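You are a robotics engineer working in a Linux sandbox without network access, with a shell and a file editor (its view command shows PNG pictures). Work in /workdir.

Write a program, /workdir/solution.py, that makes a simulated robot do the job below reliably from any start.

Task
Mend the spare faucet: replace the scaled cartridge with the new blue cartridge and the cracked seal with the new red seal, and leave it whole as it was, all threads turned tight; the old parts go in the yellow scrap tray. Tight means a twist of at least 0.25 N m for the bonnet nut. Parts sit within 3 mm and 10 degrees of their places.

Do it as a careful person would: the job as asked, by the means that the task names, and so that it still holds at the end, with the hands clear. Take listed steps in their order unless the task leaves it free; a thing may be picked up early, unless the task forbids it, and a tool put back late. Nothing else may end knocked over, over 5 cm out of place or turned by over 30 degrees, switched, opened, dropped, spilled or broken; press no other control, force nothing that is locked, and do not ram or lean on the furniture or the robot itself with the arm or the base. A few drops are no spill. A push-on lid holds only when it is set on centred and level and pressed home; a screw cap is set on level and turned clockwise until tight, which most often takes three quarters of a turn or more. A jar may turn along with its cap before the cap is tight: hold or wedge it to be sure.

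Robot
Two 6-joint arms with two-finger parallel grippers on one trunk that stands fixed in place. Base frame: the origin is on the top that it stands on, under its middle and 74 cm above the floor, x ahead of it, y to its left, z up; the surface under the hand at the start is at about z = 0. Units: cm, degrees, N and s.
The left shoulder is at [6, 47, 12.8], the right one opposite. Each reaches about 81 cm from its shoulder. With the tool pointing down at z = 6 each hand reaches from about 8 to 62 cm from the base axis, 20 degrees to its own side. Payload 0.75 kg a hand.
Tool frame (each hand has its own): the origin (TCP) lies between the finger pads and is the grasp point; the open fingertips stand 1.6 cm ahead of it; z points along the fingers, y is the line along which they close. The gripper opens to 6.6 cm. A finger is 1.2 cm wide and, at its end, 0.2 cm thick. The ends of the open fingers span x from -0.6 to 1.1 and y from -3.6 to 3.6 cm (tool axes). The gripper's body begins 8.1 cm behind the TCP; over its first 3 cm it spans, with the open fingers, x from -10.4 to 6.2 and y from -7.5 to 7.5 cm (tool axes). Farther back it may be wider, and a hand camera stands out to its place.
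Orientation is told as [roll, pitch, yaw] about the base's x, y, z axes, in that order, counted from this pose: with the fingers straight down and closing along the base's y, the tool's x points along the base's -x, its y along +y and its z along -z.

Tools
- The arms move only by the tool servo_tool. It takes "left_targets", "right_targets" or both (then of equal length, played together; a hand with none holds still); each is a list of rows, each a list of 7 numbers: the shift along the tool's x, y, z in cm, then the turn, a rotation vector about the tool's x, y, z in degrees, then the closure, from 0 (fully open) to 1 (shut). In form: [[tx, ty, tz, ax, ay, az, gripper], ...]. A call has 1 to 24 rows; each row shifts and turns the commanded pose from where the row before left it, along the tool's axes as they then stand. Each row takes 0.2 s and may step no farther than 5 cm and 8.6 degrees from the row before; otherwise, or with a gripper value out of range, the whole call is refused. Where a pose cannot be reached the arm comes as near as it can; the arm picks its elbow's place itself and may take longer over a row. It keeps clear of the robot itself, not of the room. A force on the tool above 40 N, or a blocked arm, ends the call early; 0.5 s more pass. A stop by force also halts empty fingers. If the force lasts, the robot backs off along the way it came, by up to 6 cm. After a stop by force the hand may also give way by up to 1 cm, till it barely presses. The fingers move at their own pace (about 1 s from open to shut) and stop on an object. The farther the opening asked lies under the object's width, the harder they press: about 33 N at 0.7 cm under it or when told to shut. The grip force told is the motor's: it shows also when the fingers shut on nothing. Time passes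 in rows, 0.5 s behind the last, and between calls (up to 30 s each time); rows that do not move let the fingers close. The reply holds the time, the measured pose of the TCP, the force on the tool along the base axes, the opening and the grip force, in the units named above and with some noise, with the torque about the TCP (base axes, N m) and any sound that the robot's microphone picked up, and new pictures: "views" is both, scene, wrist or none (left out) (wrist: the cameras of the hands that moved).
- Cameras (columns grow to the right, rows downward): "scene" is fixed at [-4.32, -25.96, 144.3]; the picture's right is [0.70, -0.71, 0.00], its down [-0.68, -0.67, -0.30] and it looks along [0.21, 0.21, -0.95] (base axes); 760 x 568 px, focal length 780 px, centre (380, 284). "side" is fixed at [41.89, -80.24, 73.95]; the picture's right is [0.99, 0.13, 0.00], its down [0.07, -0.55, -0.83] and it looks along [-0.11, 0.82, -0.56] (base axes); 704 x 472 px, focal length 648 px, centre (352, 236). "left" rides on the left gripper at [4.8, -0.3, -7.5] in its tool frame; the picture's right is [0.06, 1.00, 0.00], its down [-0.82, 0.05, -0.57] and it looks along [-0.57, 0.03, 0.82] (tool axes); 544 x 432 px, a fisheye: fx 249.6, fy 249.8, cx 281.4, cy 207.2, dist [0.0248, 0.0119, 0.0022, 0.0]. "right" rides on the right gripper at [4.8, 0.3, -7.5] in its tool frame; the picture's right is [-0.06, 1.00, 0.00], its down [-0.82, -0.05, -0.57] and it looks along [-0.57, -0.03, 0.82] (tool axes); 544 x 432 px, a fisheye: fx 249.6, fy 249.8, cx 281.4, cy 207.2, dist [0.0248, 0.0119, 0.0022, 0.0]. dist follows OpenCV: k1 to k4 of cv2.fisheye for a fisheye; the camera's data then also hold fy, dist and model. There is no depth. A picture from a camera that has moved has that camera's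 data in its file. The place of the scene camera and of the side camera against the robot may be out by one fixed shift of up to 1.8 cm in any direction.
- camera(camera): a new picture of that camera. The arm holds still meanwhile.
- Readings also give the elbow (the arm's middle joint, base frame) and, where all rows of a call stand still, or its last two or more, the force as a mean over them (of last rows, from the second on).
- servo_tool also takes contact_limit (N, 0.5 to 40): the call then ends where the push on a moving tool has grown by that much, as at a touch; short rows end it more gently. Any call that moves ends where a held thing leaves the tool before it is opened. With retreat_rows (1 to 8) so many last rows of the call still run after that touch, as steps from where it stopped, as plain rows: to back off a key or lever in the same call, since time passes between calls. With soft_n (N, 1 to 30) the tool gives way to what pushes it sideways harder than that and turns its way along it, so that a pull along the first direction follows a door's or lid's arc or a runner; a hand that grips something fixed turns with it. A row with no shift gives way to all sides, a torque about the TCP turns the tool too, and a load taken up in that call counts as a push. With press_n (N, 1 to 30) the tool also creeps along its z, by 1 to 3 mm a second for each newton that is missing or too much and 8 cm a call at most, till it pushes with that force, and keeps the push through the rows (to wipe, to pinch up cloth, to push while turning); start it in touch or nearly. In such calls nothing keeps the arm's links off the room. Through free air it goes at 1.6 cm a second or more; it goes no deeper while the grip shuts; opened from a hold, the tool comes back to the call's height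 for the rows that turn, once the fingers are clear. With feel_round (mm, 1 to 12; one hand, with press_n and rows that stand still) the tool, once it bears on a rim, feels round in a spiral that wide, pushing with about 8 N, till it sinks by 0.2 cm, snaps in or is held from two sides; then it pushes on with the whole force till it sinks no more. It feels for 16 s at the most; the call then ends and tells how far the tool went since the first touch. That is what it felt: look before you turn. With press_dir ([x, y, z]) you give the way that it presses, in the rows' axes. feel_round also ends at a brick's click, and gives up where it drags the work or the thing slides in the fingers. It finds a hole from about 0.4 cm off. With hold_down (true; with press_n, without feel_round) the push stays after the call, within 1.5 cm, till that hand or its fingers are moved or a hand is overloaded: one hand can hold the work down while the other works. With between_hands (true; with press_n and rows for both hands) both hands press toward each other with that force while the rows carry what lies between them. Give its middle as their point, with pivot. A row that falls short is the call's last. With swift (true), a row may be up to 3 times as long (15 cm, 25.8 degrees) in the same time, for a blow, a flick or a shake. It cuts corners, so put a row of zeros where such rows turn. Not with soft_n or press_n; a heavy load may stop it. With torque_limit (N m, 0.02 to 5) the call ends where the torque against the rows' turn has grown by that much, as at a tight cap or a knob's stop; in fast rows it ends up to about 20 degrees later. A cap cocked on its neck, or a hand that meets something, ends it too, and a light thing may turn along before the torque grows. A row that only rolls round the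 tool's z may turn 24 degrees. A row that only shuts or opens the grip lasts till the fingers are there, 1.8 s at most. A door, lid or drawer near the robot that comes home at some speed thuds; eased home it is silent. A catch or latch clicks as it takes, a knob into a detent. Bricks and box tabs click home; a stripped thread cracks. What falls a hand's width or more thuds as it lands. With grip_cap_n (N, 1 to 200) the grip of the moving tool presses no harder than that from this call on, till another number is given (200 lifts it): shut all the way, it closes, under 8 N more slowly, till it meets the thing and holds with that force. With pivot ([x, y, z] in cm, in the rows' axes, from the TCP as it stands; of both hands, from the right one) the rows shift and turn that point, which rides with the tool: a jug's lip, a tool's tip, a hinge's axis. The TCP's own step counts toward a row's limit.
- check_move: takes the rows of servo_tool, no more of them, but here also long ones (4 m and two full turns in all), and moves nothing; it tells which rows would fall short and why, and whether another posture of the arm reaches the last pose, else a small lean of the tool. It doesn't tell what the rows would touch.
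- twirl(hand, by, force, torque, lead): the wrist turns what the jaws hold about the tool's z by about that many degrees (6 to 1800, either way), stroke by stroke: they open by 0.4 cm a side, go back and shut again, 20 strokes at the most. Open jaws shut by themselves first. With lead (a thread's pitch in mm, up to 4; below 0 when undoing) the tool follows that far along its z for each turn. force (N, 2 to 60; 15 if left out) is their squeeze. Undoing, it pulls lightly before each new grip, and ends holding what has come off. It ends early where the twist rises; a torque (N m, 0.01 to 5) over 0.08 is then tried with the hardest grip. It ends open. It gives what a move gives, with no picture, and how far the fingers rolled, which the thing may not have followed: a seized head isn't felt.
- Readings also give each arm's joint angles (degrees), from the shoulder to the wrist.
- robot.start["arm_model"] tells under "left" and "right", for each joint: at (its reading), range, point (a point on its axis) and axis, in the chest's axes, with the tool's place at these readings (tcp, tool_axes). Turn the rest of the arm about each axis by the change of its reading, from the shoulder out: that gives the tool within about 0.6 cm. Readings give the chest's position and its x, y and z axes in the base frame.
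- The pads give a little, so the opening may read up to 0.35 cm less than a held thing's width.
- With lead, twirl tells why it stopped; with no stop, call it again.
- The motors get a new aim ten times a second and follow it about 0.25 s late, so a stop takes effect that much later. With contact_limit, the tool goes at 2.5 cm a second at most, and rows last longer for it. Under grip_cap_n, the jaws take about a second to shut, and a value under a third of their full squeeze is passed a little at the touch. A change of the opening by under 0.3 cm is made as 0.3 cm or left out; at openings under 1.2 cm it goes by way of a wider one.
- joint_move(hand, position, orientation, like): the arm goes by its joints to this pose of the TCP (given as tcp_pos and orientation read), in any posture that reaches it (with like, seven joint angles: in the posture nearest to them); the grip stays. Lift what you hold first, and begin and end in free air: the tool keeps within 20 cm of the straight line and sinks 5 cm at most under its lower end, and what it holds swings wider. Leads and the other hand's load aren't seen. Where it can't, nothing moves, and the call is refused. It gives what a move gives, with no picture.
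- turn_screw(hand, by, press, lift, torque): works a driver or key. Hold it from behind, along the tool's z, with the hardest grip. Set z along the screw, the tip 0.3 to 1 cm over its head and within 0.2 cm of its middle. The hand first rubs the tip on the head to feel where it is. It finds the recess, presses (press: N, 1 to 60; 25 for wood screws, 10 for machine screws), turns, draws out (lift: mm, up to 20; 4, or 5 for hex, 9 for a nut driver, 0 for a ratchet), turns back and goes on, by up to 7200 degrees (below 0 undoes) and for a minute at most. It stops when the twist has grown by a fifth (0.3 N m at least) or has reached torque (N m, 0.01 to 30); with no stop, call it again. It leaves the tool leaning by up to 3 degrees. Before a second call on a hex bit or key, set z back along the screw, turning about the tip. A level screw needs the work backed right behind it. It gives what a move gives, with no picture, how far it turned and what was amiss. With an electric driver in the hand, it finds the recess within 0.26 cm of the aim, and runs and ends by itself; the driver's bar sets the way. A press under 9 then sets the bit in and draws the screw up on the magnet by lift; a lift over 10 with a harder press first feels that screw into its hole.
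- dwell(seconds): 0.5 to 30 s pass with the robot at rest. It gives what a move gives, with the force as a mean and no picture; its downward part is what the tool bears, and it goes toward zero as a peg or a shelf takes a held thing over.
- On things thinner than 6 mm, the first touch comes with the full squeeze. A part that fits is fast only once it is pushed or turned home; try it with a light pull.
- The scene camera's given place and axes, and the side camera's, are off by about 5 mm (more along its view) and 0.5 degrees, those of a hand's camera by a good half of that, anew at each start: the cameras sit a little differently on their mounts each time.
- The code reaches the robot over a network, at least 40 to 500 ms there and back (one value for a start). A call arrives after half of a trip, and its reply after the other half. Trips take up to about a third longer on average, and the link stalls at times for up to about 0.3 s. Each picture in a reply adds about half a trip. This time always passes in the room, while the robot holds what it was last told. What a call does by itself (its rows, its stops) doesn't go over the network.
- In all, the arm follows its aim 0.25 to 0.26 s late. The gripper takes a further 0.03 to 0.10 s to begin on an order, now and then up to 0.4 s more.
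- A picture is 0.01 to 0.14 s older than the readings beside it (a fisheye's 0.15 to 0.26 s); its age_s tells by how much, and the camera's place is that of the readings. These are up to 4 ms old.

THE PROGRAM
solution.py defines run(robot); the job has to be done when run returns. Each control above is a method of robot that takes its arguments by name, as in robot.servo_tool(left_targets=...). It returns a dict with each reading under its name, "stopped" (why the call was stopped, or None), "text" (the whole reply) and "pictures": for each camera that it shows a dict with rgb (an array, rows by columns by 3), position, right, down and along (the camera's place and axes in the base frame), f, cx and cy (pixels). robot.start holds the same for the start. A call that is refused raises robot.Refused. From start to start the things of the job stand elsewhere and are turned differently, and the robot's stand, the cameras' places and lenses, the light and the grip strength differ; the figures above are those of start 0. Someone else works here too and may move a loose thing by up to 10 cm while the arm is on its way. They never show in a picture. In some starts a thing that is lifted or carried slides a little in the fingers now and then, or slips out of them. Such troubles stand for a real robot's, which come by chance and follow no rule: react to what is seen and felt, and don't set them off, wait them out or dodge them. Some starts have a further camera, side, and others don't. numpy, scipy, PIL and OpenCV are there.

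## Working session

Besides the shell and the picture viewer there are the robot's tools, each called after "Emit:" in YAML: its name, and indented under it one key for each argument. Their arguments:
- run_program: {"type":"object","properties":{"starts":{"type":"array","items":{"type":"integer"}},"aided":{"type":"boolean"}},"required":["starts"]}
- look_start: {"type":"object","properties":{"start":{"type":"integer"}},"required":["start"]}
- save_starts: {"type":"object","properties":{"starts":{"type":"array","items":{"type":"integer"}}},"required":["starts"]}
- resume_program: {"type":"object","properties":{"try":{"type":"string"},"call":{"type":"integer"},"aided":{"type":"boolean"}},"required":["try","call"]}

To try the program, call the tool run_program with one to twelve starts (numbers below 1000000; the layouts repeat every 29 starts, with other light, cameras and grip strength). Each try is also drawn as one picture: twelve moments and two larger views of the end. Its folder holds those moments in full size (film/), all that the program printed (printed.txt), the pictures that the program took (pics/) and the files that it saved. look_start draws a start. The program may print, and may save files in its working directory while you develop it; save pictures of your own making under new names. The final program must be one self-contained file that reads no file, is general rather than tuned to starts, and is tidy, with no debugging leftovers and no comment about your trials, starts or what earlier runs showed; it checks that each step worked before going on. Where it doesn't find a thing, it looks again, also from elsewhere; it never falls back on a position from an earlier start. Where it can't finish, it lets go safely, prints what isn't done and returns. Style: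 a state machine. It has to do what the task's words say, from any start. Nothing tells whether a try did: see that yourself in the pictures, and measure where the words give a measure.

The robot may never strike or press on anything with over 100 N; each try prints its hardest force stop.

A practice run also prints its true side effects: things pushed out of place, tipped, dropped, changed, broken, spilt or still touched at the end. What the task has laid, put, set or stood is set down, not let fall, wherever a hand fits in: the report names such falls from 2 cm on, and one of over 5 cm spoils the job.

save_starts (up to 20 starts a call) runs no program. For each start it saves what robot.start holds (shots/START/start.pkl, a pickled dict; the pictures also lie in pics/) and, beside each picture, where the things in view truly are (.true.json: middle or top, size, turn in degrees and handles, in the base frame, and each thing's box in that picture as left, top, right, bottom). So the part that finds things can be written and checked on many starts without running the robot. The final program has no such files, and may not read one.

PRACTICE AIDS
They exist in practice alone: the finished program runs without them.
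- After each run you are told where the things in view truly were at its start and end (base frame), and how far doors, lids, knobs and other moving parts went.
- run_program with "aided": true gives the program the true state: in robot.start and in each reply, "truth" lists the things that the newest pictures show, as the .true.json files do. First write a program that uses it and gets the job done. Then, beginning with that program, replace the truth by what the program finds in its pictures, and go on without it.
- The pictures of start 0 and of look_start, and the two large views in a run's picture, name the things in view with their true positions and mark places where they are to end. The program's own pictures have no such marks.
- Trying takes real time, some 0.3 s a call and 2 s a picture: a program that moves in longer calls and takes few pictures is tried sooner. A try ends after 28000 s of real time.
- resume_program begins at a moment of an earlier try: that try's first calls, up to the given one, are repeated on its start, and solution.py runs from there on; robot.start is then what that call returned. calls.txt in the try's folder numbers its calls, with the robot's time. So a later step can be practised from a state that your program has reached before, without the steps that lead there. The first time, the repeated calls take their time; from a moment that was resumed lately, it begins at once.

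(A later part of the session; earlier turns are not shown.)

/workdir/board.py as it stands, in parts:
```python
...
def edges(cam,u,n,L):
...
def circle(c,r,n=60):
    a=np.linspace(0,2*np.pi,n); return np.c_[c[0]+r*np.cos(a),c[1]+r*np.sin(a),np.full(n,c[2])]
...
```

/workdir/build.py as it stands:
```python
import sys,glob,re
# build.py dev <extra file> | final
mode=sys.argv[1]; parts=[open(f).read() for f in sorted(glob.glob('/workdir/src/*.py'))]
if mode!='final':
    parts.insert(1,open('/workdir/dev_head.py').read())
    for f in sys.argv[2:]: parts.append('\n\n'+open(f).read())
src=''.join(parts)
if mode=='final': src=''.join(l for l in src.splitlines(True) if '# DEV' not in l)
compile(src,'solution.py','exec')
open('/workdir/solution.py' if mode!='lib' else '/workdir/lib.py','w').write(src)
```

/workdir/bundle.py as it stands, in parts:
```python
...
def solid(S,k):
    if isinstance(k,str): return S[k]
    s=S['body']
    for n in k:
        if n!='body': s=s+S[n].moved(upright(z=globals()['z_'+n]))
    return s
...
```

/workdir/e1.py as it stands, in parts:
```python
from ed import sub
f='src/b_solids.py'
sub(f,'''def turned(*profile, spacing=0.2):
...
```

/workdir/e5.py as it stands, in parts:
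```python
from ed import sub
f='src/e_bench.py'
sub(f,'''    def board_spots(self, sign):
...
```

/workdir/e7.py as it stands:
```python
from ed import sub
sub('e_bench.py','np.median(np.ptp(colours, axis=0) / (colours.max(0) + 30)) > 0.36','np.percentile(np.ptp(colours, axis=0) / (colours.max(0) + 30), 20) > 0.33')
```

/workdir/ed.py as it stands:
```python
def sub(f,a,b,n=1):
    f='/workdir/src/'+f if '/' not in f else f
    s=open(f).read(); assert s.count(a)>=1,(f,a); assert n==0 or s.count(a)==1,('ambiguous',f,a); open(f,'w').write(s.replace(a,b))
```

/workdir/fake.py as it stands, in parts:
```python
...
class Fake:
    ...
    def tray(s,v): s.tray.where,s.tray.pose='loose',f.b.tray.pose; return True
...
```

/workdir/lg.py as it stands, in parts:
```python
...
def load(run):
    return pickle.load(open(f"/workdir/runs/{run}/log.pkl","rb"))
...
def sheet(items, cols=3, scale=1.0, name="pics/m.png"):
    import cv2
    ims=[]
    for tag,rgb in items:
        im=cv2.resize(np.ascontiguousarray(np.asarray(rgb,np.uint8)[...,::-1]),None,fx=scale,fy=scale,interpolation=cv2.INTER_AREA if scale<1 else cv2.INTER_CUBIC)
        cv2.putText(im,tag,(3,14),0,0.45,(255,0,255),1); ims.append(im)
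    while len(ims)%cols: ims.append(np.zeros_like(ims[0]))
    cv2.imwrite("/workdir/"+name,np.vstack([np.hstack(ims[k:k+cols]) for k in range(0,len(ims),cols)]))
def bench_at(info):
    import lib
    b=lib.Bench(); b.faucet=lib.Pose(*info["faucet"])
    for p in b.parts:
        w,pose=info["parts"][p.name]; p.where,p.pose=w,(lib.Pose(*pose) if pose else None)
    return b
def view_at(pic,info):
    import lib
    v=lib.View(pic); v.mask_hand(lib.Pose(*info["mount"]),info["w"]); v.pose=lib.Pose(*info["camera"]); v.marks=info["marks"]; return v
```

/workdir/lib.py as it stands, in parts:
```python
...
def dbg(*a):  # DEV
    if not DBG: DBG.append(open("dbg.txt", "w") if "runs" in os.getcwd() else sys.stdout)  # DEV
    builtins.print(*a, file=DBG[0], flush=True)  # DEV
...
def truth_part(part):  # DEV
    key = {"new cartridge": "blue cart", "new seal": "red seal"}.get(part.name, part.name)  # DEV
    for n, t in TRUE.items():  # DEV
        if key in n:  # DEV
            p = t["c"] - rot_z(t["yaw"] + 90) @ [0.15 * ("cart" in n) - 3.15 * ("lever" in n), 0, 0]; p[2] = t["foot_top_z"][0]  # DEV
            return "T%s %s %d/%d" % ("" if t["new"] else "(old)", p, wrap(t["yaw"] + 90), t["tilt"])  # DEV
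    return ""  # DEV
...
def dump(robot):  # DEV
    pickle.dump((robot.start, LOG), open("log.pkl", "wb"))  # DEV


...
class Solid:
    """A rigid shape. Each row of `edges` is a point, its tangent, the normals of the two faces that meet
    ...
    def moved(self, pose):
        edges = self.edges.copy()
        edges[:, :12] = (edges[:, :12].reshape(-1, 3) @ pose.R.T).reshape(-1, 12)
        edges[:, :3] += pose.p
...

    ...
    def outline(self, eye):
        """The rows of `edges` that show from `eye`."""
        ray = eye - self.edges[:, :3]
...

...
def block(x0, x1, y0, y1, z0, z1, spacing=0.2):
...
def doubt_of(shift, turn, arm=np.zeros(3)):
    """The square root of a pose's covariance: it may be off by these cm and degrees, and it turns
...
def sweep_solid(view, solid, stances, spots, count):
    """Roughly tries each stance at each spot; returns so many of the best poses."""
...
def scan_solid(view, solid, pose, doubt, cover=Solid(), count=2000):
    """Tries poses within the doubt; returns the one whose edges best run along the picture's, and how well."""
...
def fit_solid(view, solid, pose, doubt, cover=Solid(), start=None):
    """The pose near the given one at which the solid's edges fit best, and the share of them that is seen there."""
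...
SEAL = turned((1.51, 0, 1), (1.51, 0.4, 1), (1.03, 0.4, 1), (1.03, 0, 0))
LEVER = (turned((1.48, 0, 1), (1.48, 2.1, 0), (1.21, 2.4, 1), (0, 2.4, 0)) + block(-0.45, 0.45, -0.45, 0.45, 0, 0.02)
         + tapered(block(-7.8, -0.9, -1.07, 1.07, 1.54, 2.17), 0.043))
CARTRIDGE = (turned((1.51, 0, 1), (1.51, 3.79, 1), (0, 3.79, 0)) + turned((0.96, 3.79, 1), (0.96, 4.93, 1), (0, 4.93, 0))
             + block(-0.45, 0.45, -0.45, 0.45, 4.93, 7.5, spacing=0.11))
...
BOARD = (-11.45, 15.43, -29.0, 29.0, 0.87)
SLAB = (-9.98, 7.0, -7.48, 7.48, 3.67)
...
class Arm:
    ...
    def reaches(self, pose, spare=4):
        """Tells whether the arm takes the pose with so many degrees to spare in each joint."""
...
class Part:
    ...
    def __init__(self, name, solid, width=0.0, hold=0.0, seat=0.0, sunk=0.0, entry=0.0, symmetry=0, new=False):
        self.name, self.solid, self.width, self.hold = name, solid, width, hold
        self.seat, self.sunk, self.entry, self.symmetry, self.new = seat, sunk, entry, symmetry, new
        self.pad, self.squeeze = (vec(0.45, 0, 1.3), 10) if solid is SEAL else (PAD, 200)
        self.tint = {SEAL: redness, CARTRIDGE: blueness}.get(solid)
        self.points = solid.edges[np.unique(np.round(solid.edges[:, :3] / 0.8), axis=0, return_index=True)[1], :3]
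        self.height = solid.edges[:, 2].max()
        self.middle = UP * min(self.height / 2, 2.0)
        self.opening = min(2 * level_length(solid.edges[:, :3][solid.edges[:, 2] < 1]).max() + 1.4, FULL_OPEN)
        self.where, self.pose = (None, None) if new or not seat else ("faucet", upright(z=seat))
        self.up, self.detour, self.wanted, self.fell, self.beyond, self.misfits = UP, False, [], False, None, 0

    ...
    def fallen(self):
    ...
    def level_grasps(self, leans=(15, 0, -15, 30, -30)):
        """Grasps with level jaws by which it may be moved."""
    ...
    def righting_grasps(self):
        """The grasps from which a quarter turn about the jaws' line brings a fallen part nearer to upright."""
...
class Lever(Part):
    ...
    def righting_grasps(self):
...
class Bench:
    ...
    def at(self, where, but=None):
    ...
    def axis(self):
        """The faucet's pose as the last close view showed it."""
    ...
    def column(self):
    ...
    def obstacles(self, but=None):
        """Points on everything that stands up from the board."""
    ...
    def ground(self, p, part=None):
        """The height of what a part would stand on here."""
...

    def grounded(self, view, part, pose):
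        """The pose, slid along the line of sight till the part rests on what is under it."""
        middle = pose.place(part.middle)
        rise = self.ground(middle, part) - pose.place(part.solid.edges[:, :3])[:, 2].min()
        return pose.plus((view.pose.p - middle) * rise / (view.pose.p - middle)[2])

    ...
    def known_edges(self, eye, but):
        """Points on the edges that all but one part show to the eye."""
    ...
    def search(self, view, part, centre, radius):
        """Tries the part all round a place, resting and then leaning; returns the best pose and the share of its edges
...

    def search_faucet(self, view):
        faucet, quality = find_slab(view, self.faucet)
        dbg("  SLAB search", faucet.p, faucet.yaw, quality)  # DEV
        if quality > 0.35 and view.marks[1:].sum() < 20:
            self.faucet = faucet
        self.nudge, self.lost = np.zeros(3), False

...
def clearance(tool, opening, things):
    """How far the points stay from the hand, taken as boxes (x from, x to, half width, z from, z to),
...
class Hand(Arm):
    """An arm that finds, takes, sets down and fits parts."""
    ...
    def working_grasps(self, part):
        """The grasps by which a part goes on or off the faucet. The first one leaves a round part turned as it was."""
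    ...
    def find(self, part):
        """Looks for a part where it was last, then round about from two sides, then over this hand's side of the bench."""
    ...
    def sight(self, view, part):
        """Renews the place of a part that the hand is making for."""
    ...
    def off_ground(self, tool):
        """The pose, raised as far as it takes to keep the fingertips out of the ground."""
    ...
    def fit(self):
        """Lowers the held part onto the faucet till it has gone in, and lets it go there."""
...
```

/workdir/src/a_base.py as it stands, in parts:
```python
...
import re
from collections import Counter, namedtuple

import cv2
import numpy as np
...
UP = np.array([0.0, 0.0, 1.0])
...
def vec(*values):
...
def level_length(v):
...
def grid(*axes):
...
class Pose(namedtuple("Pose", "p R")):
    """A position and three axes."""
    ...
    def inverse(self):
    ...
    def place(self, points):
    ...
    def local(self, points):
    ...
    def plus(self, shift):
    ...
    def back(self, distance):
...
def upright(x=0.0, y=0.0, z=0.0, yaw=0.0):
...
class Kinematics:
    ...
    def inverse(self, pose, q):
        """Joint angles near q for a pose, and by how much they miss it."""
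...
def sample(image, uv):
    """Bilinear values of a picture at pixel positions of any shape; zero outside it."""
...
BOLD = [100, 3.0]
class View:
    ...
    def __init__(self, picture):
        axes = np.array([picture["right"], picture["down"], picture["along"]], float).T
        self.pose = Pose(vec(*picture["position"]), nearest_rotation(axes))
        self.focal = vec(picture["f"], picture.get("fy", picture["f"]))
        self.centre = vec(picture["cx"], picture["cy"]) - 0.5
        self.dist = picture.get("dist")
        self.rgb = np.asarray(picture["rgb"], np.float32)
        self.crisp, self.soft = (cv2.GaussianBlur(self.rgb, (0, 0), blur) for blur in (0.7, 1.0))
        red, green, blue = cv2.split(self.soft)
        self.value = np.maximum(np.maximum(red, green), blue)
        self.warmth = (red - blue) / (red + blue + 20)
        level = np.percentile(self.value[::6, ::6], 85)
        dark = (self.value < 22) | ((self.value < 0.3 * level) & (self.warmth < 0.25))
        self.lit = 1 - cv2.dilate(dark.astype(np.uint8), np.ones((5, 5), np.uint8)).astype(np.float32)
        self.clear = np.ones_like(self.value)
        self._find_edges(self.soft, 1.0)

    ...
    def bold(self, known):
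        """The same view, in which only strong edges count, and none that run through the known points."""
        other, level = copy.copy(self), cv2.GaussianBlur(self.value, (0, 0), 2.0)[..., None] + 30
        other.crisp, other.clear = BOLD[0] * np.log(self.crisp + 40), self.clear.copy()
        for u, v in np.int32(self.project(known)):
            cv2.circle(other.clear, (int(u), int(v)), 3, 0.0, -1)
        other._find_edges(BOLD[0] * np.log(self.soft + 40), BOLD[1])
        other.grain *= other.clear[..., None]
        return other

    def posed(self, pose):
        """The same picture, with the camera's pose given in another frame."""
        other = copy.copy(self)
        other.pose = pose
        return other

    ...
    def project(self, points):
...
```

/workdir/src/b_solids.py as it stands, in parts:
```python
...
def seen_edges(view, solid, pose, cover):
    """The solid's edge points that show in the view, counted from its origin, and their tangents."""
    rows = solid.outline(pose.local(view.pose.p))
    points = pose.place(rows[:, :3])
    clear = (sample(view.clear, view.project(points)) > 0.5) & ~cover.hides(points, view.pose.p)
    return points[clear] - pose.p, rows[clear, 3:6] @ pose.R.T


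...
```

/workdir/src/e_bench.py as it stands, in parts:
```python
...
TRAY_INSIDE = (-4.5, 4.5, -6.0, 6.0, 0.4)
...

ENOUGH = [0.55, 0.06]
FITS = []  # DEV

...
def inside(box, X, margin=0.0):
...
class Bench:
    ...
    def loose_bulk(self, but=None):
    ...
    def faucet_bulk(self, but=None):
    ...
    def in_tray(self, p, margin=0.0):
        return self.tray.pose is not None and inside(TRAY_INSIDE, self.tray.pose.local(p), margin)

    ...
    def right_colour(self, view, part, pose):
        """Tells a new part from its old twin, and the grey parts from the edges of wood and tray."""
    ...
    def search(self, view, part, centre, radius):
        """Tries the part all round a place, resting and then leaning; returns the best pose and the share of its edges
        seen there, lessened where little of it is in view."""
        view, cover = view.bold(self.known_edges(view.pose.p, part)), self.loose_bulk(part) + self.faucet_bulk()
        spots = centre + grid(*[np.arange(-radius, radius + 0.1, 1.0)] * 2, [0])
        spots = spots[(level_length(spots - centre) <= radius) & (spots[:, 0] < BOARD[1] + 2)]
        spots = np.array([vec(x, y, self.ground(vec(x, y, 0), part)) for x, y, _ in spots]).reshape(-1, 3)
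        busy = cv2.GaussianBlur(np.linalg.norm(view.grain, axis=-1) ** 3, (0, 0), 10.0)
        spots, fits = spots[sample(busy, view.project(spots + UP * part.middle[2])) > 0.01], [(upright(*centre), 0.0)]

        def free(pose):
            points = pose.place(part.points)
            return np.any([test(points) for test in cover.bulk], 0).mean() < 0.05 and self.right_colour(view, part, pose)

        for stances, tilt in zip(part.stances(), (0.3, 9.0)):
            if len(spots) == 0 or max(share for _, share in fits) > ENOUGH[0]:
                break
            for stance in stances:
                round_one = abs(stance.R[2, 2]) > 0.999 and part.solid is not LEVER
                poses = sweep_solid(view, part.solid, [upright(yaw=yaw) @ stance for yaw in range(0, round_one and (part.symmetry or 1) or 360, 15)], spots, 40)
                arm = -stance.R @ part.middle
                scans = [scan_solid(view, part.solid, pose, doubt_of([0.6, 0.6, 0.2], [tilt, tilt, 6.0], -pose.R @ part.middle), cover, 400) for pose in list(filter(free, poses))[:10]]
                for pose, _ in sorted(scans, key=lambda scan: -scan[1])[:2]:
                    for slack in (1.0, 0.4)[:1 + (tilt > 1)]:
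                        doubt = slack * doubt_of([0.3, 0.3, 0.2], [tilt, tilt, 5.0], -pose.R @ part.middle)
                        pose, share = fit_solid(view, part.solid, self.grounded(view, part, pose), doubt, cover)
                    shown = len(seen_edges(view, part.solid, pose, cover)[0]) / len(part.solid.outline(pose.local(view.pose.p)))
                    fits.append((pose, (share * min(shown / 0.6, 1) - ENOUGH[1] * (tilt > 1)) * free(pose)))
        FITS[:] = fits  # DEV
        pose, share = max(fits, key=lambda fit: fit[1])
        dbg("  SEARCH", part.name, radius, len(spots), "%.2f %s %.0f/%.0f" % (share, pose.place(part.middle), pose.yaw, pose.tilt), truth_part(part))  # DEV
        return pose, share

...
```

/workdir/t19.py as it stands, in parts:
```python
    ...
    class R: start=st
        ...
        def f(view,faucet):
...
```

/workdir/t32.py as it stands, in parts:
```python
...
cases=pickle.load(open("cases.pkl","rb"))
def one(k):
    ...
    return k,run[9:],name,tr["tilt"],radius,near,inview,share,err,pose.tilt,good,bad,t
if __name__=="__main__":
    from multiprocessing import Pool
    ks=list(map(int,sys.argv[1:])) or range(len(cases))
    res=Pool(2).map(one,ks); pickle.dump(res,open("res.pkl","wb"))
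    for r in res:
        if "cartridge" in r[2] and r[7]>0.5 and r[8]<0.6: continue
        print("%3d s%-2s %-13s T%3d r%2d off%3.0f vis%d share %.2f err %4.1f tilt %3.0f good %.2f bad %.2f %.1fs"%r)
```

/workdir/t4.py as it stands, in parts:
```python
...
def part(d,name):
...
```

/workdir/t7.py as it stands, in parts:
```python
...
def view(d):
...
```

```bash
cd /workdir; cat > t33.py <<'E'
from t32 import *
import cv2
items=[]
for k in map(int,sys.argv[1:]):
    run,name,pic,i,tr=cases[k]; r=one(k)
    b=bench_at(i); v=view_at(pic,i); part=[p for p in b.parts if p.name==name][0]; part.where=None
    pose,share=max(lib.FITS,key=lambda f:f[1])
    bv=v.bold(b.known_edges(v.pose.p,part))
    im=np.ascontiguousarray(pic["rgb"]).astype(np.uint8)
    im=(im*(0.6+0.4*bv.clear[...,None])).astype(np.uint8)
    rows=part.solid.outline(pose.local(v.pose.p)); uv=v.project(pose.place(rows[:,:3])); c=uv.mean(0)
    x0,y0=int(np.clip(c[0]-90,0,544-180)),int(np.clip(c[1]-90,0,432-180))
    im=cv2.resize(im[y0:y0+180,x0:x0+180],None,fx=2,fy=2,interpolation=cv2.INTER_CUBIC)
    for u in (uv-[x0,y0]+0.5)*2: cv2.circle(im,(int(u[0]),int(u[1])),1,(0,255,0),-1)
    items.append(("%d %.2f e%.1f t%.0f/%d"%(k,share,r[8],pose.tilt,tr["tilt"]),im))
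sheet(items,4,1.0)
E
python3 t33.py 46 129 7 35 3 15 21 26 31 28 30 121 161 167 170 189
```

```text
(no output)
```

View /workdir/pics/m.png

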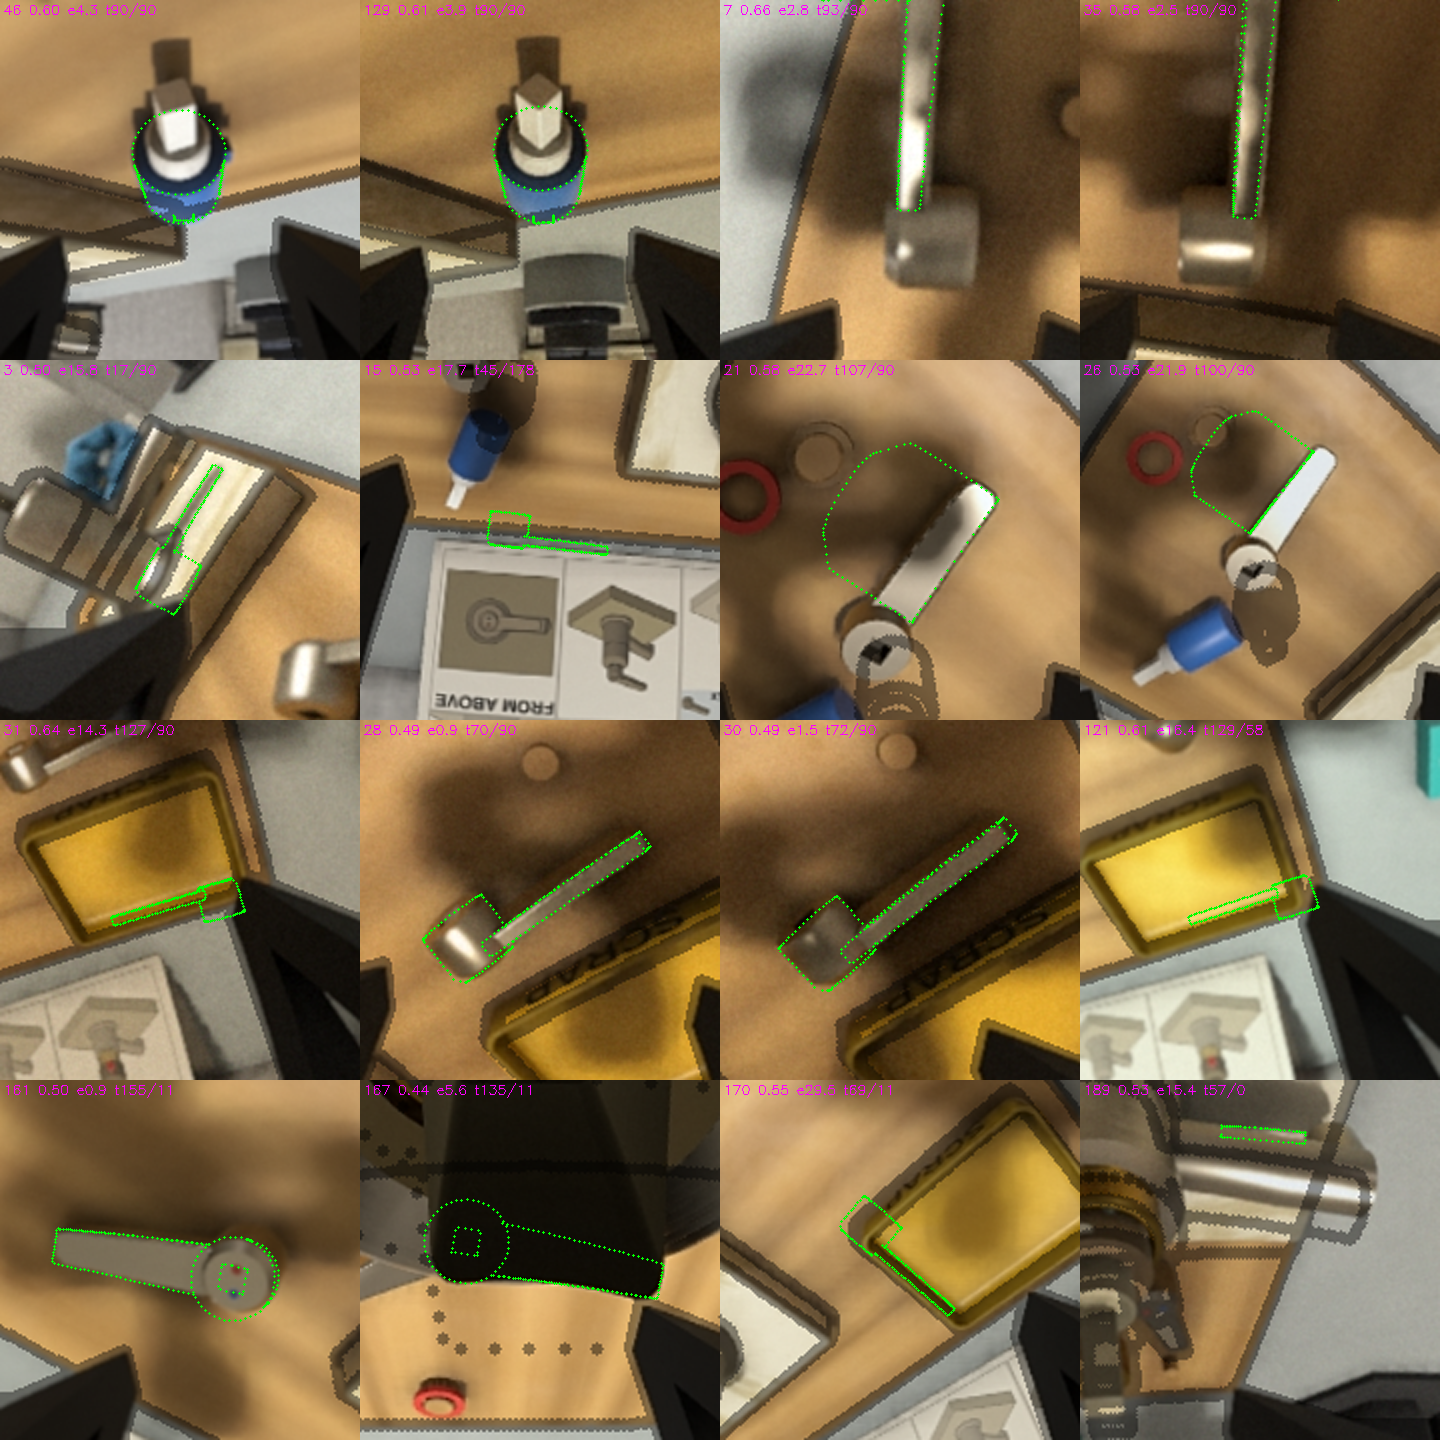

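```bash
cd /workdir; cat > e8.py <<'E'
from ed import sub
sub("a_base.py", '''        self.clear = np.ones_like(self.value)
        self._find''', '''        self.clear, self.cell = np.ones_like(self.value), 0.01
        self._find''')
sub("a_base.py", '''        other, level = copy.copy(self), cv2.GaussianBlur(self.value, (0, 0), 2.0)[..., None] + 30
        other.crisp, other.clear = BOLD[0] * np.log(self.crisp + 40), self.clear.copy()
''', '''        other = copy.copy(self)
        other.crisp, other.clear, other.cell = BOLD[0] * np.log(self.crisp + 40), self.clear.copy(), 2.5
''')
sub("b_solids.py", '''    """The solid's edge points that show in the view, counted from its origin, and their tangents."""
    rows = solid.outline(pose.local(view.pose.p))
    points = pose.place(rows[:, :3])
''', '''    """The solid's edge points that show in the view, one to a cell and counted from its origin, and their tangents."""
    rows = solid.outline(pose.local(view.pose.p))
    rows = rows[np.sort(np.unique(view.project(pose.place(rows[:, :3])) // view.cell @ [1, 1j], return_index=True)[1])]
    points = pose.place(rows[:, :3])
''')
sub("e_bench.py", '''        view, cover = view.bold(self.known_edges(view.pose.p, part)), self.loose_bulk(part) + self.faucet_bulk()
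''', '''        plain, view = view, view.bold(self.known_edges(view.pose.p, part))
        cover = self.loose_bulk(part) + self.faucet_bulk()
''')
sub("e_bench.py", '''[(upright(*centre), 0.0)]

        def free(pose):
            points = pose.place(part.points)
            return np.any([test(points) for test in cover.bulk], 0).mean() < 0.05 and self.right_colour(view, part, pose)
''', '''[(0.0, 0.0, upright(*centre))]

        def free(pose):
            points = pose.place(part.points)
            in_wall = self.in_tray(points, -0.6) & ~self.in_tray(points, -0.1) & (points[:, 2] < 3.0)
            return np.any([in_wall] + [test(points) for test in cover.bulk], 0).mean() < 0.03 and self.right_colour(view, part, pose)
''')
sub("e_bench.py", "max(share for _, share in fits) > ENOUGH[0]", "max(fits, key=lambda fit: fit[0])[1] > ENOUGH[0]")
sub("e_bench.py", '''                    shown = len(seen_edges(view, part.solid, pose, cover)[0]) / len(part.solid.outline(pose.local(view.pose.p)))
                    fits.append((pose, (share * min(shown / 0.6, 1) - ENOUGH[1] * (tilt > 1)) * free(pose)))
        FITS[:] = fits  # DEV
        pose, share = max(fits, key=lambda fit: fit[1])
''', '''                    shown = len(seen_edges(plain, part.solid, pose, cover)[0]) / len(part.solid.outline(pose.local(view.pose.p)))
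                    share = (share * min(shown / 0.8, 1) - ENOUGH[1] * (tilt > 1)) * free(pose)
                    fits.append((share * len(seen_edges(view, part.solid, pose, cover)[0]) ** ENOUGH[2], share, pose))
        FITS[:] = [(p, s) for _, s, p in fits]; BEST[:] = [max(fits, key=lambda fit: fit[0])]  # DEV
        _, share, pose = max(fits, key=lambda fit: fit[0])
''')
sub("e_bench.py", "ENOUGH = [0.55, 0.06]\nFITS = []", "ENOUGH = [0.6, 0.06, 0.5]\nFITS, BEST = [], []")
sub("e_bench.py", "        return self.tray.pose is not None and inside(TRAY_INSIDE, self.tray.pose.local(p), margin)", "        return inside(TRAY_INSIDE, (self.tray.pose or upright(999)).local(p), margin)")
E
PYTHONPATH=. python3 e8.py; python3 build.py lib; sed -i 's/pose,share=max(lib.FITS,key=lambda f:f\[1\])/_,share,pose=lib.BEST[0]/' t33.py
python3 - <<'E'
s=open("/workdir/t32.py").read()
s=s[:s.index('if __name__')]+'''if __name__=="__main__":
    from multiprocessing import Pool
    if len(sys.argv)>1: exec(sys.argv[1])
    ks=[k for k,c in enumerate(cases) if c[3]["w"]>6]
    res=Pool(2).map(one,ks); pickle.dump(res,open("res.pkl","wb"))
    can=[r for r in res if r[6] and r[5]<r[4]+0.5]
    ok=lambda r: r[8]<0.7 and min(abs(r[9]-r[3]),abs(180-r[9]-r[3]) if "seal" in r[2] else 999)<15
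    for nm in("lever","dome","nut","cartridge","seal"):
        print(nm,"true",*["%.2f"%r[7] for r in sorted(can,key=lambda r:r[7]) if nm in r[2] and ok(r)])
        print("   false",*["%d:%.2f"%(r[0],r[7]) for r in sorted(res,key=lambda r:-r[7]) if nm in r[2] and r[8]>4 and r[7]>0.2])
    for r in can:
        if not ok(r): print("%3d s%-2s %-13s T%3d r%2d off%3.0f vis%d share %.2f err %4.1f tilt %3.0f good %.2f bad %.2f %.1fs"%r)
'''
open("/workdir/t32.py","w").write(s)
E
time python3 t32.py
```

```text
lever true 0.42 0.43 0.45 0.48 0.53 0.54 0.54 0.57 0.63 0.67
   false 115:0.37 167:0.32 18:0.30 169:0.29 19:0.29 165:0.28 106:0.26 120:0.21
dome true 0.41 0.42 0.47 0.48
   false 21:0.40 22:0.35 171:0.29 175:0.24 26:0.24 24:0.22
nut true 0.70 0.72 0.73 0.73 0.75 0.78
   false
cartridge true 0.59 0.67 0.68 0.69 0.70 0.74 0.75 0.76
   false 42:0.28
seal true 0.43 0.46 0.50 0.60 0.70 0.71 0.71 0.74 0.75 0.77 0.78 0.79
   false 191:0.40 189:0.39 192:0.37 193:0.32 194:0.28
 12 s0  lever         T 90 r 3 off  3 vis1 share 0.40 err  0.9 tilt  90 good 0.40 bad 0.00 1.8s
 15 s2  lever         T178 r16 off  6 vis1 share 0.54 err  0.9 tilt  10 good 0.27 bad 0.39 3.3s
 17 s2  lever         T178 r16 off  6 vis1 share 0.42 err  1.0 tilt  22 good 0.39 bad 0.20 3.1s
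 30 s3  lever         T 90 r 3 off  3 vis1 share 0.48 err  0.5 tilt  74 good 0.48 bad 0.00 1.8s
 31 s3  lever         T 90 r16 off  0 vis1 share 0.57 err  0.7 tilt  74 good 0.57 bad 0.00 2.5s
 33 s3  lever         T 90 r16 off  2 vis1 share 0.47 err  0.6 tilt  69 good 0.48 bad 0.27 2.5s
100 s6  new seal      T 38 r16 off  4 vis1 share 0.62 err  0.2 tilt   0 good 0.62 bad 0.00 0.1s
101 s6  new seal      T 38 r 3 off  0 vis1 share 0.53 err  0.9 tilt  42 good 0.44 bad 0.00 0.4s
104 s6  new seal      T 38 r 3 off  1 vis1 share 0.56 err  1.0 tilt  41 good 0.45 bad 0.00 0.5s
105 s6  new seal      T 38 r16 off  1 vis1 share 0.62 err  0.1 tilt   0 good 0.62 bad 0.00 0.2s
107 s7  lever         T 18 r16 off  7 vis1 share 0.61 err  0.8 tilt 178 good 0.61 bad 0.30 0.8s
119 s7  lever         T 58 r16 off  4 vis1 share 0.46 err  0.7 tilt  30 good 0.46 bad 0.30 2.3s
121 s7  lever         T 58 r16 off  5 vis1 share 0.44 err  0.6 tilt  40 good 0.44 bad 0.31 2.6s
123 s7  lever         T 58 r16 off  9 vis1 share 0.31 err  0.6 tilt 173 good 0.31 bad 0.27 2.6s
153 s13 lever         T178 r 3 off  3 vis1 share 0.45 err  1.2 tilt 165 good 0.49 bad 0.07 1.8s
167 s13 lever         T 11 r 3 off  3 vis1 share 0.32 err  5.7 tilt 135 good 0.20 bad 0.32 1.7s
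169 s13 lever         T 11 r 3 off  3 vis1 share 0.29 err  5.1 tilt 122 good 0.28 bad 0.29 1.5s
189 s15 cracked seal  T  0 r16 off  2 vis1 share 0.39 err 15.4 tilt  57 good 0.00 bad 0.39 0.6s
190 s15 cracked seal  T  0 r16 off  1 vis1 share 0.00 err  1.6 tilt   0 good 0.00 bad 0.00 0.6s
real	0m57.819s
user	1m52.322s
sys	0m0.917s
```

```bash
cd /workdir; cat > e8.py <<'E'
from ed import sub
s=open("src/e_bench.py").read()
a=s.index("    def grounded(self"); b=s.index("    def search_faucet")
s=s[:a]+s[b:]
s=s.replace("ENOUGH = [0.6, 0.06, 0.5]\nFITS, BEST = [], []  # DEV\n\n\n","")
s+='''

Find = namedtuple("Find", "weight share pose leaning")


class Search:
    """The search for a part that may rest anywhere and lean on anything. It goes by the strong edges that nothing
    else accounts for, and all its views have to agree."""

    def __init__(self, bench, part):
        self.bench, self.part, self.views, self.finds = bench, part, [], []
        self.cover = bench.loose_bulk(part) + bench.faucet_bulk()

    def known_edges(self, eye):
        bench = self.bench
        solids = [block(*BOARD[:4], 0, BOARD[4]), (block(*SLAB[:4], BOARD[4], SLAB[4]) + bench.column()).moved(bench.axis())]
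        solids += [other.solid.moved(other.pose) for other in bench.at("loose", self.part)]
        solids += [Solid(block(*TRAY_INSIDE, 2.5).edges).moved(bench.tray.pose)] if bench.tray.where else []
        return np.vstack([solid.outline(eye)[:, :3] for solid in solids])

    def plausible(self, view, pose):
        """Tells whether there is room for the part in this pose, and the colour there is right."""
        part, points = self.part, pose.place(self.part.points)
        in_wall = self.bench.in_tray(points, -0.6) & ~self.bench.in_tray(points, -0.1) & (points[:, 2] < 3.0)
        if np.any([in_wall] + [test(points) for test in self.cover.bulk], 0).mean() > 0.03:
            return False
        colours = sample(view.soft, view.project(pose.place(part.points * [0.84, 0.84, 1]))).T
        if part.grey and np.percentile(np.ptp(colours, axis=0) / (colours.max(0) + 30), 20) > 0.42:
            return False
        level = np.percentile(part.tint(*colours), 75) if part.tint else 0
        return level > 0.03 if part.new else level < 0.15

    def grounded(self, view, pose):
        """The pose, slid along the line of sight till the part rests on what is under it."""
        middle = pose.place(self.part.middle)
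        rise = self.bench.ground(middle, self.part) - pose.place(self.part.solid.edges[:, :3])[:, 2].min()
        return pose.plus((view.pose.p - middle) * rise / (view.pose.p - middle)[2])

    def doubt(self, pose, shift, leaning):
        tilt = 25 * shift if leaning else 0.3
        return doubt_of([shift, shift, shift if leaning else 0.15], [tilt, tilt, 12 * shift], -pose.R @ self.part.middle)

    def weigh(self, views, pose, leaning):
        """Fits the pose to the views in turn. The share of its edges that they show is lessened where little of it is in sight."""
        solid, shares, counts = self.part.solid, [], []
        pose = self.grounded(views[-1][0], pose) if len(views) == 1 else pose
        for _, view in views * (1 + leaning):
            pose = fit_solid(view, solid, pose, self.doubt(pose, 0.3, leaning), self.cover)[0]
        for plain, view in views:
            fitted, share = fit_solid(view, solid, pose, self.doubt(pose, 0.1, leaning), self.cover, pose if len(views) == 1 else None)
            shown = len(seen_edges(plain, solid, fitted, self.cover)[0]) / len(solid.outline(fitted.local(view.pose.p)))
            shares.append((share * min(shown / 0.8, 1) - 0.05 * leaning) * self.plausible(view, fitted))
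            counts.append(len(seen_edges(view, solid, fitted, self.cover)[0]))
        return Find(np.mean(shares) * np.sqrt(sum(counts)), np.mean(shares), pose, leaning)

    def add(self, plain, centre, radius):
        """Tries the part in each stance round a place in a further view. Returns the find that fits all views best."""
        part, view = self.part, plain.bold(self.known_edges(plain.pose.p))
        spots = centre + grid(*[np.arange(-radius, radius + 0.1)] * 2, [0])
        spots = np.array([vec(*p[:2], self.bench.ground(p, part)) for p in spots[level_length(spots - centre) <= radius]])
        busy = sample(cv2.GaussianBlur(np.linalg.norm(view.grain, axis=-1) ** 3, (0, 0), 10.0), view.project(spots + UP * part.middle[2]))
        spots, finds = spots[(busy > 0.01) & (spots[:, 0] < BOARD[1] + 2)], [Find(0.0, 0.0, upright(*centre), False)]
        for leaning, stances in enumerate(part.stances() if len(spots) else []):
            for stance in stances * int(max(finds, key=WEIGHT).share < 0.66 or not leaning):
                yaws = range(0, (part.symmetry or 1) if abs(stance.R[2, 2]) > 0.999 else 360, 15)
                poses = sweep_solid(view, part.solid, [upright(yaw=yaw) @ stance for yaw in yaws], spots, 40)
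                poses = [pose for pose in poses if self.plausible(view, pose)][:10]
                scans = sorted((scan_solid(view, part.solid, pose, self.doubt(pose, 0.5, leaning), self.cover, 400) for pose in poses), key=lambda scan: -scan[1])
                finds += [self.weigh([(plain, view)], pose, leaning) for pose, _ in scans[:2]]
        self.views.append((plain, view))
        self.finds += sorted(finds, key=WEIGHT)[-5:]
        if len(self.views) > 1:
            self.finds = [self.weigh(self.views, find.pose, find.leaning) for find in self.finds]
        best = max(self.finds, key=WEIGHT)
        dbg("  SEARCH", part.name, radius, len(self.views), "%.2f %s %.0f/%.0f" % (best.share, best.pose.place(part.middle), best.pose.yaw, best.pose.tilt), best.leaning, truth_part(part))  # DEV
        return best
'''
s=s.replace('Find = namedtuple("Find", "weight share pose leaning")\n','Find = namedtuple("Find", "weight share pose leaning")\nWEIGHT = attrgetter("weight")\n')
open("src/e_bench.py","w").write(s)
sub("a_base.py","from collections import Counter, namedtuple\n","from collections import Counter, namedtuple\nfrom operator import attrgetter\n")
sub("e_bench.py","""        self.tint = {SEAL: redness, CARTRIDGE: blueness}.get(solid)
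""","""        self.tint, self.grey = {SEAL: redness, CARTRIDGE: blueness}.get(solid), solid in (SEAL, LEVER) and not new
""")
E
PYTHONPATH=. python3 e8.py; python3 build.py lib; cat > t32.py <<'E'
import os; os.environ["OMP_NUM_THREADS"]="1"
from lg import *
import lib, time
from lib import *
lib.dbg=lambda *a:None
cases=pickle.load(open("cases.pkl","rb"))
def aim(k):
    run,name,pic,i,tr=cases[k]
    tool=Pose(*i["camera"])@Pose(*i["mount"]).inverse(); dist=(2-tool.p[2])/tool.R[2,2]
    return tool.p+tool.R[:,2]*dist,dist
def one(ks):
    ks=ks if isinstance(ks,tuple) else (ks,)
    run,name,pic,i,tr=cases[ks[-1]]
    b=bench_at(i); part=[p for p in b.parts if p.name==name][0]; part.where=None
    mid=(part.solid.edges[:,:3].max(0)+part.solid.edges[:,:3].min(0))/2
    S=Search(b,part); t=time.time(); inview=True; near=0
    for k in ks:
        v=view_at(cases[k][2],cases[k][3]); c,dist=aim(k); radius=16 if dist>19 else 3
        if len(ks)>1: c,radius=tr["c"]+[1,0,0],3
        f=S.add(v,c,radius); near=max(near,level_length(tr["c"]-c))
        inview&=bool(sample(v.clear,v.project(tr["c"][None]))[0]>0.5)
    t=time.time()-t; pose,share=f.pose,f.share
    err=np.linalg.norm(pose.place(mid)-tr["c"])
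    good=max([f.share for f in S.finds if np.linalg.norm(f.pose.place(mid)-tr["c"])<0.8],default=0)
    bad=max([f.share for f in S.finds if np.linalg.norm(f.pose.place(mid)-tr["c"])>2.5],default=0)
    one.last=S,f
    return str(ks),run[9:],name,tr["tilt"],radius,near,inview,share,err,pose.tilt,good,bad,t
if __name__=="__main__":
    from multiprocessing import Pool
    if len(sys.argv)>2: exec(sys.argv[2])
    ks=[k for k,c in enumerate(cases) if c[3]["w"]>6]
    if sys.argv[1]=="2":
        def sees(k):
            v=view_at(cases[k][2],cases[k][3]); return sample(v.clear,v.project(cases[k][4]["c"][None]))[0]>0.5 and level_length(aim(k)[0]-cases[k][4]["c"])<11
        ks=[k for k in ks if sees(k) and k not in (165,167,169)]
        ks=[(a,b) for a,b in zip(ks,ks[1:]) if np.linalg.norm(cases[a][4]["c"]-cases[b][4]["c"])<0.15 and cases[a][0]==cases[b][0] and np.linalg.norm(cases[a][3]["camera"][0]-cases[b][3]["camera"][0])>3]
    res=Pool(2).map(one,ks); pickle.dump(res,open("res.pkl","wb"))
    can=[r for r in res if r[6] and r[5]<r[4]+0.5]
    ok=lambda r: r[8]<0.7 and min(abs(r[9]-r[3]),abs(180-r[9]-r[3]) if "seal" in r[2] else 999)<15
    for nm in("lever","dome","nut","cartridge","seal"):
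        print(nm,"true",*["%.2f"%r[7] for r in sorted(can,key=lambda r:r[7]) if nm in r[2] and ok(r)])
        print("   false",*["%s:%.2f"%(r[0],r[7]) for r in sorted(res,key=lambda r:-r[7]) if nm in r[2] and r[8]>4 and r[7]>0.2])
    for r in can:
        if not ok(r) or (sys.argv[1]=="2" and r[3] not in (0,90,180)): print("%10s s%-2s %-13s T%3d r%2d off%3.0f vis%d share %.2f err %4.1f tilt %3.0f good %.2f bad %.2f %.1fs"%r)
E
time python3 t32.py 1; time python3 t32.py 2
```

```text
lever true 0.39 0.43 0.49 0.49 0.52 0.54 0.54 0.58 0.62 0.67 0.68 0.78
   false (115,):0.37 (165,):0.33 (167,):0.32 (169,):0.31 (18,):0.30 (106,):0.26 (19,):0.25
dome true 0.42 0.47 0.47 0.51
   false (21,):0.38 (22,):0.35 (26,):0.32 (171,):0.28 (24,):0.25
nut true 0.71 0.72 0.73 0.73 0.76 0.78
   false
cartridge true 0.62 0.65 0.68 0.69 0.72 0.73 0.76 0.77
   false (42,):0.24
seal true 0.41 0.49 0.53 0.61 0.71 0.71 0.72 0.74 0.74 0.75 0.76 0.78 0.78 0.79
   false (191,):0.44 (189,):0.39 (192,):0.38 (193,):0.31 (194,):0.30
     (12,) s0  lever         T 90 r 3 off  3 vis1 share 0.40 err  0.9 tilt  90 good 0.40 bad 0.00 2.0s
     (15,) s2  lever         T178 r16 off  6 vis1 share 0.56 err  0.9 tilt  11 good 0.00 bad 0.38 2.9s
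     (17,) s2  lever         T178 r16 off  6 vis1 share 0.45 err  0.9 tilt  21 good 0.36 bad 0.00 2.8s
     (30,) s3  lever         T 90 r 3 off  3 vis1 share 0.48 err  1.0 tilt  73 good 0.47 bad 0.00 1.9s
     (31,) s3  lever         T 90 r16 off  0 vis1 share 0.58 err  0.2 tilt  74 good 0.58 bad 0.00 2.3s
     (33,) s3  lever         T 90 r16 off  2 vis1 share 0.49 err  0.9 tilt  70 good 0.48 bad 0.00 2.4s
    (100,) s6  new seal      T 38 r16 off  4 vis1 share 0.63 err  0.2 tilt   0 good 0.63 bad 0.00 0.8s
    (105,) s6  new seal      T 38 r16 off  1 vis1 share 0.73 err  0.8 tilt  44 good 0.61 bad 0.00 0.8s
    (119,) s7  lever         T 58 r16 off  4 vis1 share 0.48 err  0.8 tilt  30 good 0.48 bad 0.00 3.2s
    (121,) s7  lever         T 58 r16 off  5 vis1 share 0.41 err  0.4 tilt  34 good 0.42 bad 0.00 3.3s
    (123,) s7  lever         T 58 r16 off  9 vis1 share 0.30 err  1.1 tilt 163 good 0.00 bad 0.31 3.4s
    (167,) s13 lever         T 11 r 3 off  3 vis1 share 0.32 err  5.7 tilt 134 good 0.00 bad 0.32 2.4s
    (169,) s13 lever         T 11 r 3 off  3 vis1 share 0.31 err  4.9 tilt 124 good 0.00 bad 0.31 2.3s
    (189,) s15 cracked seal  T  0 r16 off  2 vis1 share 0.39 err 15.4 tilt  58 good 0.00 bad 0.39 0.7s
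    (190,) s15 cracked seal  T  0 r16 off  1 vis1 share -0.05 err 14.8 tilt  45 good 0.00 bad -0.05 0.7s
lever true 0.40 0.42 0.44 0.48 0.50 0.51 0.51 0.51 0.54 0.55 0.60 0.61 0.64 0.66
   false
dome true 0.43 0.45 0.46 0.56
   false
nut true 0.67 0.68 0.70 0.71 0.72 0.73
   false
cartridge true 0.69 0.71
   false
seal true 0.37 0.43 0.49 0.51 0.57 0.69 0.76 0.78
   false
  (12, 13) s0  lever         T 90 r 3 off  1 vis1 share 0.41 err  0.4 tilt 111 good 0.41 bad 0.35 5.9s
  (14, 15) s2  lever         T178 r 3 off  1 vis1 share 0.50 err  0.6 tilt  15 good 0.50 bad 0.13 6.0s
  (15, 17) s2  lever         T178 r 3 off  1 vis1 share 0.43 err  0.9 tilt  19 good 0.30 bad 0.15 6.1s
  (30, 31) s3  lever         T 90 r 3 off  1 vis1 share 0.53 err  1.4 tilt  73 good 0.53 bad 0.00 5.9s
 (99, 100) s6  new seal      T 38 r 3 off  1 vis1 share 0.69 err  0.2 tilt  39 good 0.69 bad 0.00 2.0s
(100, 101) s6  new seal      T 38 r 3 off  1 vis1 share 0.78 err  0.1 tilt  38 good 0.78 bad 0.00 2.0s
(104, 105) s6  new seal      T 38 r 3 off  1 vis1 share 0.76 err  0.1 tilt  39 good 0.76 bad 0.00 1.9s
(106, 107) s7  lever         T 18 r 3 off  1 vis1 share 0.61 err  0.2 tilt  16 good 0.61 bad 0.00 4.1s
(107, 108) s7  lever         T 18 r 3 off  1 vis1 share 0.66 err  0.3 tilt  17 good 0.66 bad 0.00 4.1s
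(118, 119) s7  lever         T 58 r 3 off  1 vis1 share 0.36 err  0.2 tilt  30 good 0.38 bad 0.19 5.9s
(119, 120) s7  lever         T 58 r 3 off  1 vis1 share 0.54 err  0.3 tilt  53 good 0.54 bad 0.25 5.5s
(120, 121) s7  lever         T 58 r 3 off  1 vis1 share 0.51 err  0.1 tilt  49 good 0.51 bad 0.22 5.2s
(121, 122) s7  lever         T 58 r 3 off  1 vis1 share 0.50 err  0.4 tilt  61 good 0.50 bad 0.00 5.2s
(122, 123) s7  lever         T 58 r 3 off  1 vis1 share 0.48 err  0.1 tilt  52 good 0.48 bad 0.00 5.7s
(123, 124) s7  lever         T 58 r 3 off  1 vis1 share 0.44 err  0.3 tilt  49 good 0.44 bad 0.00 5.5s
(164, 166) s13 lever         T 11 r 3 off  1 vis1 share 0.60 err  0.1 tilt  11 good 0.60 bad 0.00 6.1s
(166, 168) s13 lever         T 11 r 3 off  1 vis1 share 0.64 err  0.1 tilt  11 good 0.64 bad 0.00 4.3s
(171, 172) s13 dome          T142 r 3 off  1 vis1 share 0.56 err  0.1 tilt 142 good 0.56 bad 0.00 2.8s
(172, 174) s13 dome          T142 r 3 off  1 vis1 share 0.46 err  0.1 tilt 141 good 0.46 bad 0.23 2.7s
(174, 176) s13 dome          T142 r 3 off  1 vis1 share 0.43 err  0.1 tilt 142 good 0.43 bad 0.24 3.0s
(176, 177) s13 dome          T142 r 3 off  1 vis1 share 0.45 err  0.1 tilt 140 good 0.45 bad 0.10 3.0s
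(189, 190) s15 cracked seal  T  0 r 3 off  1 vis1 share 0.01 err  3.8 tilt  82 good 0.00 bad 0.01 0.9s
real	1m12.922s
user	2m18.463s
sys	0m0.406s

real	1m18.624s
user	2m23.905s
sys	0m1.420s
```

```bash
cd /workdir; cat > t34.py <<'E'
from t32 import *
class R:
    def __init__(s,st): s.start=st
def setup(ks):
    one(ks); S,f=one.last; b,part=S.bench,S.part
    part.where,part.pose="loose",f.pose
    run=cases[ks[0]][0]; st,log=load(run)
    txt=open(f"runs/{run}/dbg.txt").read()
    m=re.search(r"board \[(.*?)\] (\S+)",txt); frame=upright(*map(float,m.group(1).split()),float(m.group(2)))
    hands={s:Hand(R(st),s,frame,b) for s in("left","right")}
    for h in hands.values(): h.may_pass=lambda p:True
    return b,part,hands
if __name__=="__main__":
  for ks in [(14,15),(164,166),(146,147),(179,180),(185,186),(171,172),(100,101),(119,120)]:
    b,part,hands=setup(ks)
    print("==",ks,part.name,part.pose.p,"%.0f/%.0f"%(part.pose.yaw,part.pose.tilt),"frame",hands["left"].frame.p,[(p.name,p.pose.p.round(1)) for p in b.at("loose",part)])
    h=hands["left" if part.pose.p[1]>0 else "right"]; things=b.obstacles(part)
    for nm,gs in (("level",part.level_grasps()),("right",part.righting_grasps() if part.fallen() else h.working_grasps(part))):
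        out=[]
        for g in gs:
            t=h.off_ground(part.pose@g); out.append((clearance(t,part.opening,things),all(h.reaches(t.back(u)) for u in(0,5)),t.yaw,180-t.tilt))
        print("  ",nm,len(gs),"reach",sum(o[1] for o in out),"room",sum(o[0]>0.1 for o in out),"best",*["%.1f h%.0f l%.0f|"%(o[0],o[2],o[3]) for o in sorted(out,key=lambda o:-o[0]) if o[1]][:4])
E
python3 t34.py
```

```text
== (14, 15) lever [ -0.01 -17.96   0.47] 3/15 frame [34.22 -4.5   0.  ] [('new cartridge', array([  2.2, -15.6,   0.8])), ('tray', array([ 8. , 20.4,  0.8]))]
   level 10 reach 10 room 0 best 0.0 h2 l15| 0.0 h-178 l15| 0.0 h2 l0| 0.0 h-178 l0|
   right 1 reach 1 room 0 best 0.0 h3 l7|
== (164, 166) lever [ -1.27 -10.64   1.06] 33/11 frame [34.5  -5.86  0.  ] [('new cartridge', array([-19.9, -18.5,  -0.1])), ('tray', array([ 7.9, 20.5,  0.8]))]
   level 10 reach 8 room 0 best 0.0 h33 l15| 0.0 h33 l0| 0.0 h-147 l0| 0.0 h33 l15|
   right 1 reach 1 room 0 best 0.0 h33 l31|
== (146, 147) bonnet nut [-7.96 12.24  3.17] 19/90 frame [27.78 -0.07  0.  ] [('lever', array([-4.4, 11.3,  1.1])), ('dome', array([-0.5, 18.4,  0.6])), ('tray', array([ 8.1, 20.7,  0.8]))]
   level 10 reach 6 room 0 best 0.0 h-161 l15| 0.0 h-161 l0| 0.0 h19 l0| 0.0 h19 l15|
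   right 2 reach 0 room 0 best
== (179, 180) cracked seal [ 0.39 26.41  0.76] -2/0 frame [35.14  4.14  0.  ] [('lever', array([-4.3, 10.8,  1.1])), ('dome', array([12.4,  9.5,  0.8])), ('bonnet nut', array([-0. , 21. ,  0.8])), ('tray', array([ 8.2, 20.7,  0.8]))]
   level 120 reach 112 room 0 best 0.1 h-47 l15| 0.1 h-227 l0| 0.1 h-242 l15| 0.1 h-227 l15|
   right 24 reach 21 room 0 best 0.0 h-57 l20| 0.0 h-42 l20| 0.0 h-27 l20| 0.0 h-12 l20|
== (185, 186) cracked seal [ 2.62 11.62  0.92] -2/0 frame [33.78 12.07  0.  ] [('lever', array([-2.9, 12.4,  1.2])), ('dome', array([10.8, 10.1,  0.8])), ('bonnet nut', array([ 0.2, 21.1,  0.9])), ('tray', array([ 8.2, 20.6,  0.8]))]
   level 120 reach 113 room 0 best 0.1 h-122 l15| 0.0 h-107 l30| 0.0 h73 l15| 0.0 h-2 l15|
   right 24 reach 21 room 0 best 0.0 h-54 l20| 0.0 h-39 l20| 0.0 h-24 l20| 0.0 h-9 l20|
== (171, 172) dome [ -3.65 -20.63   5.3 ] 87/142 frame [34.5  -5.86  0.  ] [('new cartridge', array([-19.9, -18.5,  -0.1])), ('tray', array([ 7.9, 20.5,  0.8]))]
   level 120 reach 112 room 119 best 0.7 h-78 l30| 0.7 h-258 l30| 0.7 h87 l30| 0.7 h-93 l30|
   right 48 reach 40 room 36 best 0.7 h-258 l52| 0.7 h87 l52| 0.7 h57 l52| 0.7 h72 l52|
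== (100, 101) new seal [ -4.59 -23.72   1.88] -29/38 frame [28.86 10.08  0.  ] [('new cartridge', array([  0.2, -19.4,   0.8])), ('tray', array([ 8.2, 20.7,  0.8]))]
   level 120 reach 93 room 68 best 3.3 h-164 l15| 3.3 h-149 l15| 3.3 h-134 l15| 3.3 h31 l15|
   right 24 reach 7 room 6 best 1.2 h-239 l20| 1.0 h-190 l16| 0.7 h-176 l24| 0.6 h-226 l13|
== (119, 120) lever [-1.83 23.32  1.45] -72/53 frame [35.42  5.29  0.  ] [('tray', array([ 7.8, 20.7,  0.8]))]
   level 10 reach 10 room 0 best 0.0 h-70 l15| 0.0 h-250 l15| 0.0 h-70 l0| 0.0 h-250 l0|
   right 6 reach 6 room 6 best 2.5 h-250 l37| 2.5 h-70 l45| 2.5 h-250 l29| 2.4 h-70 l37|
```

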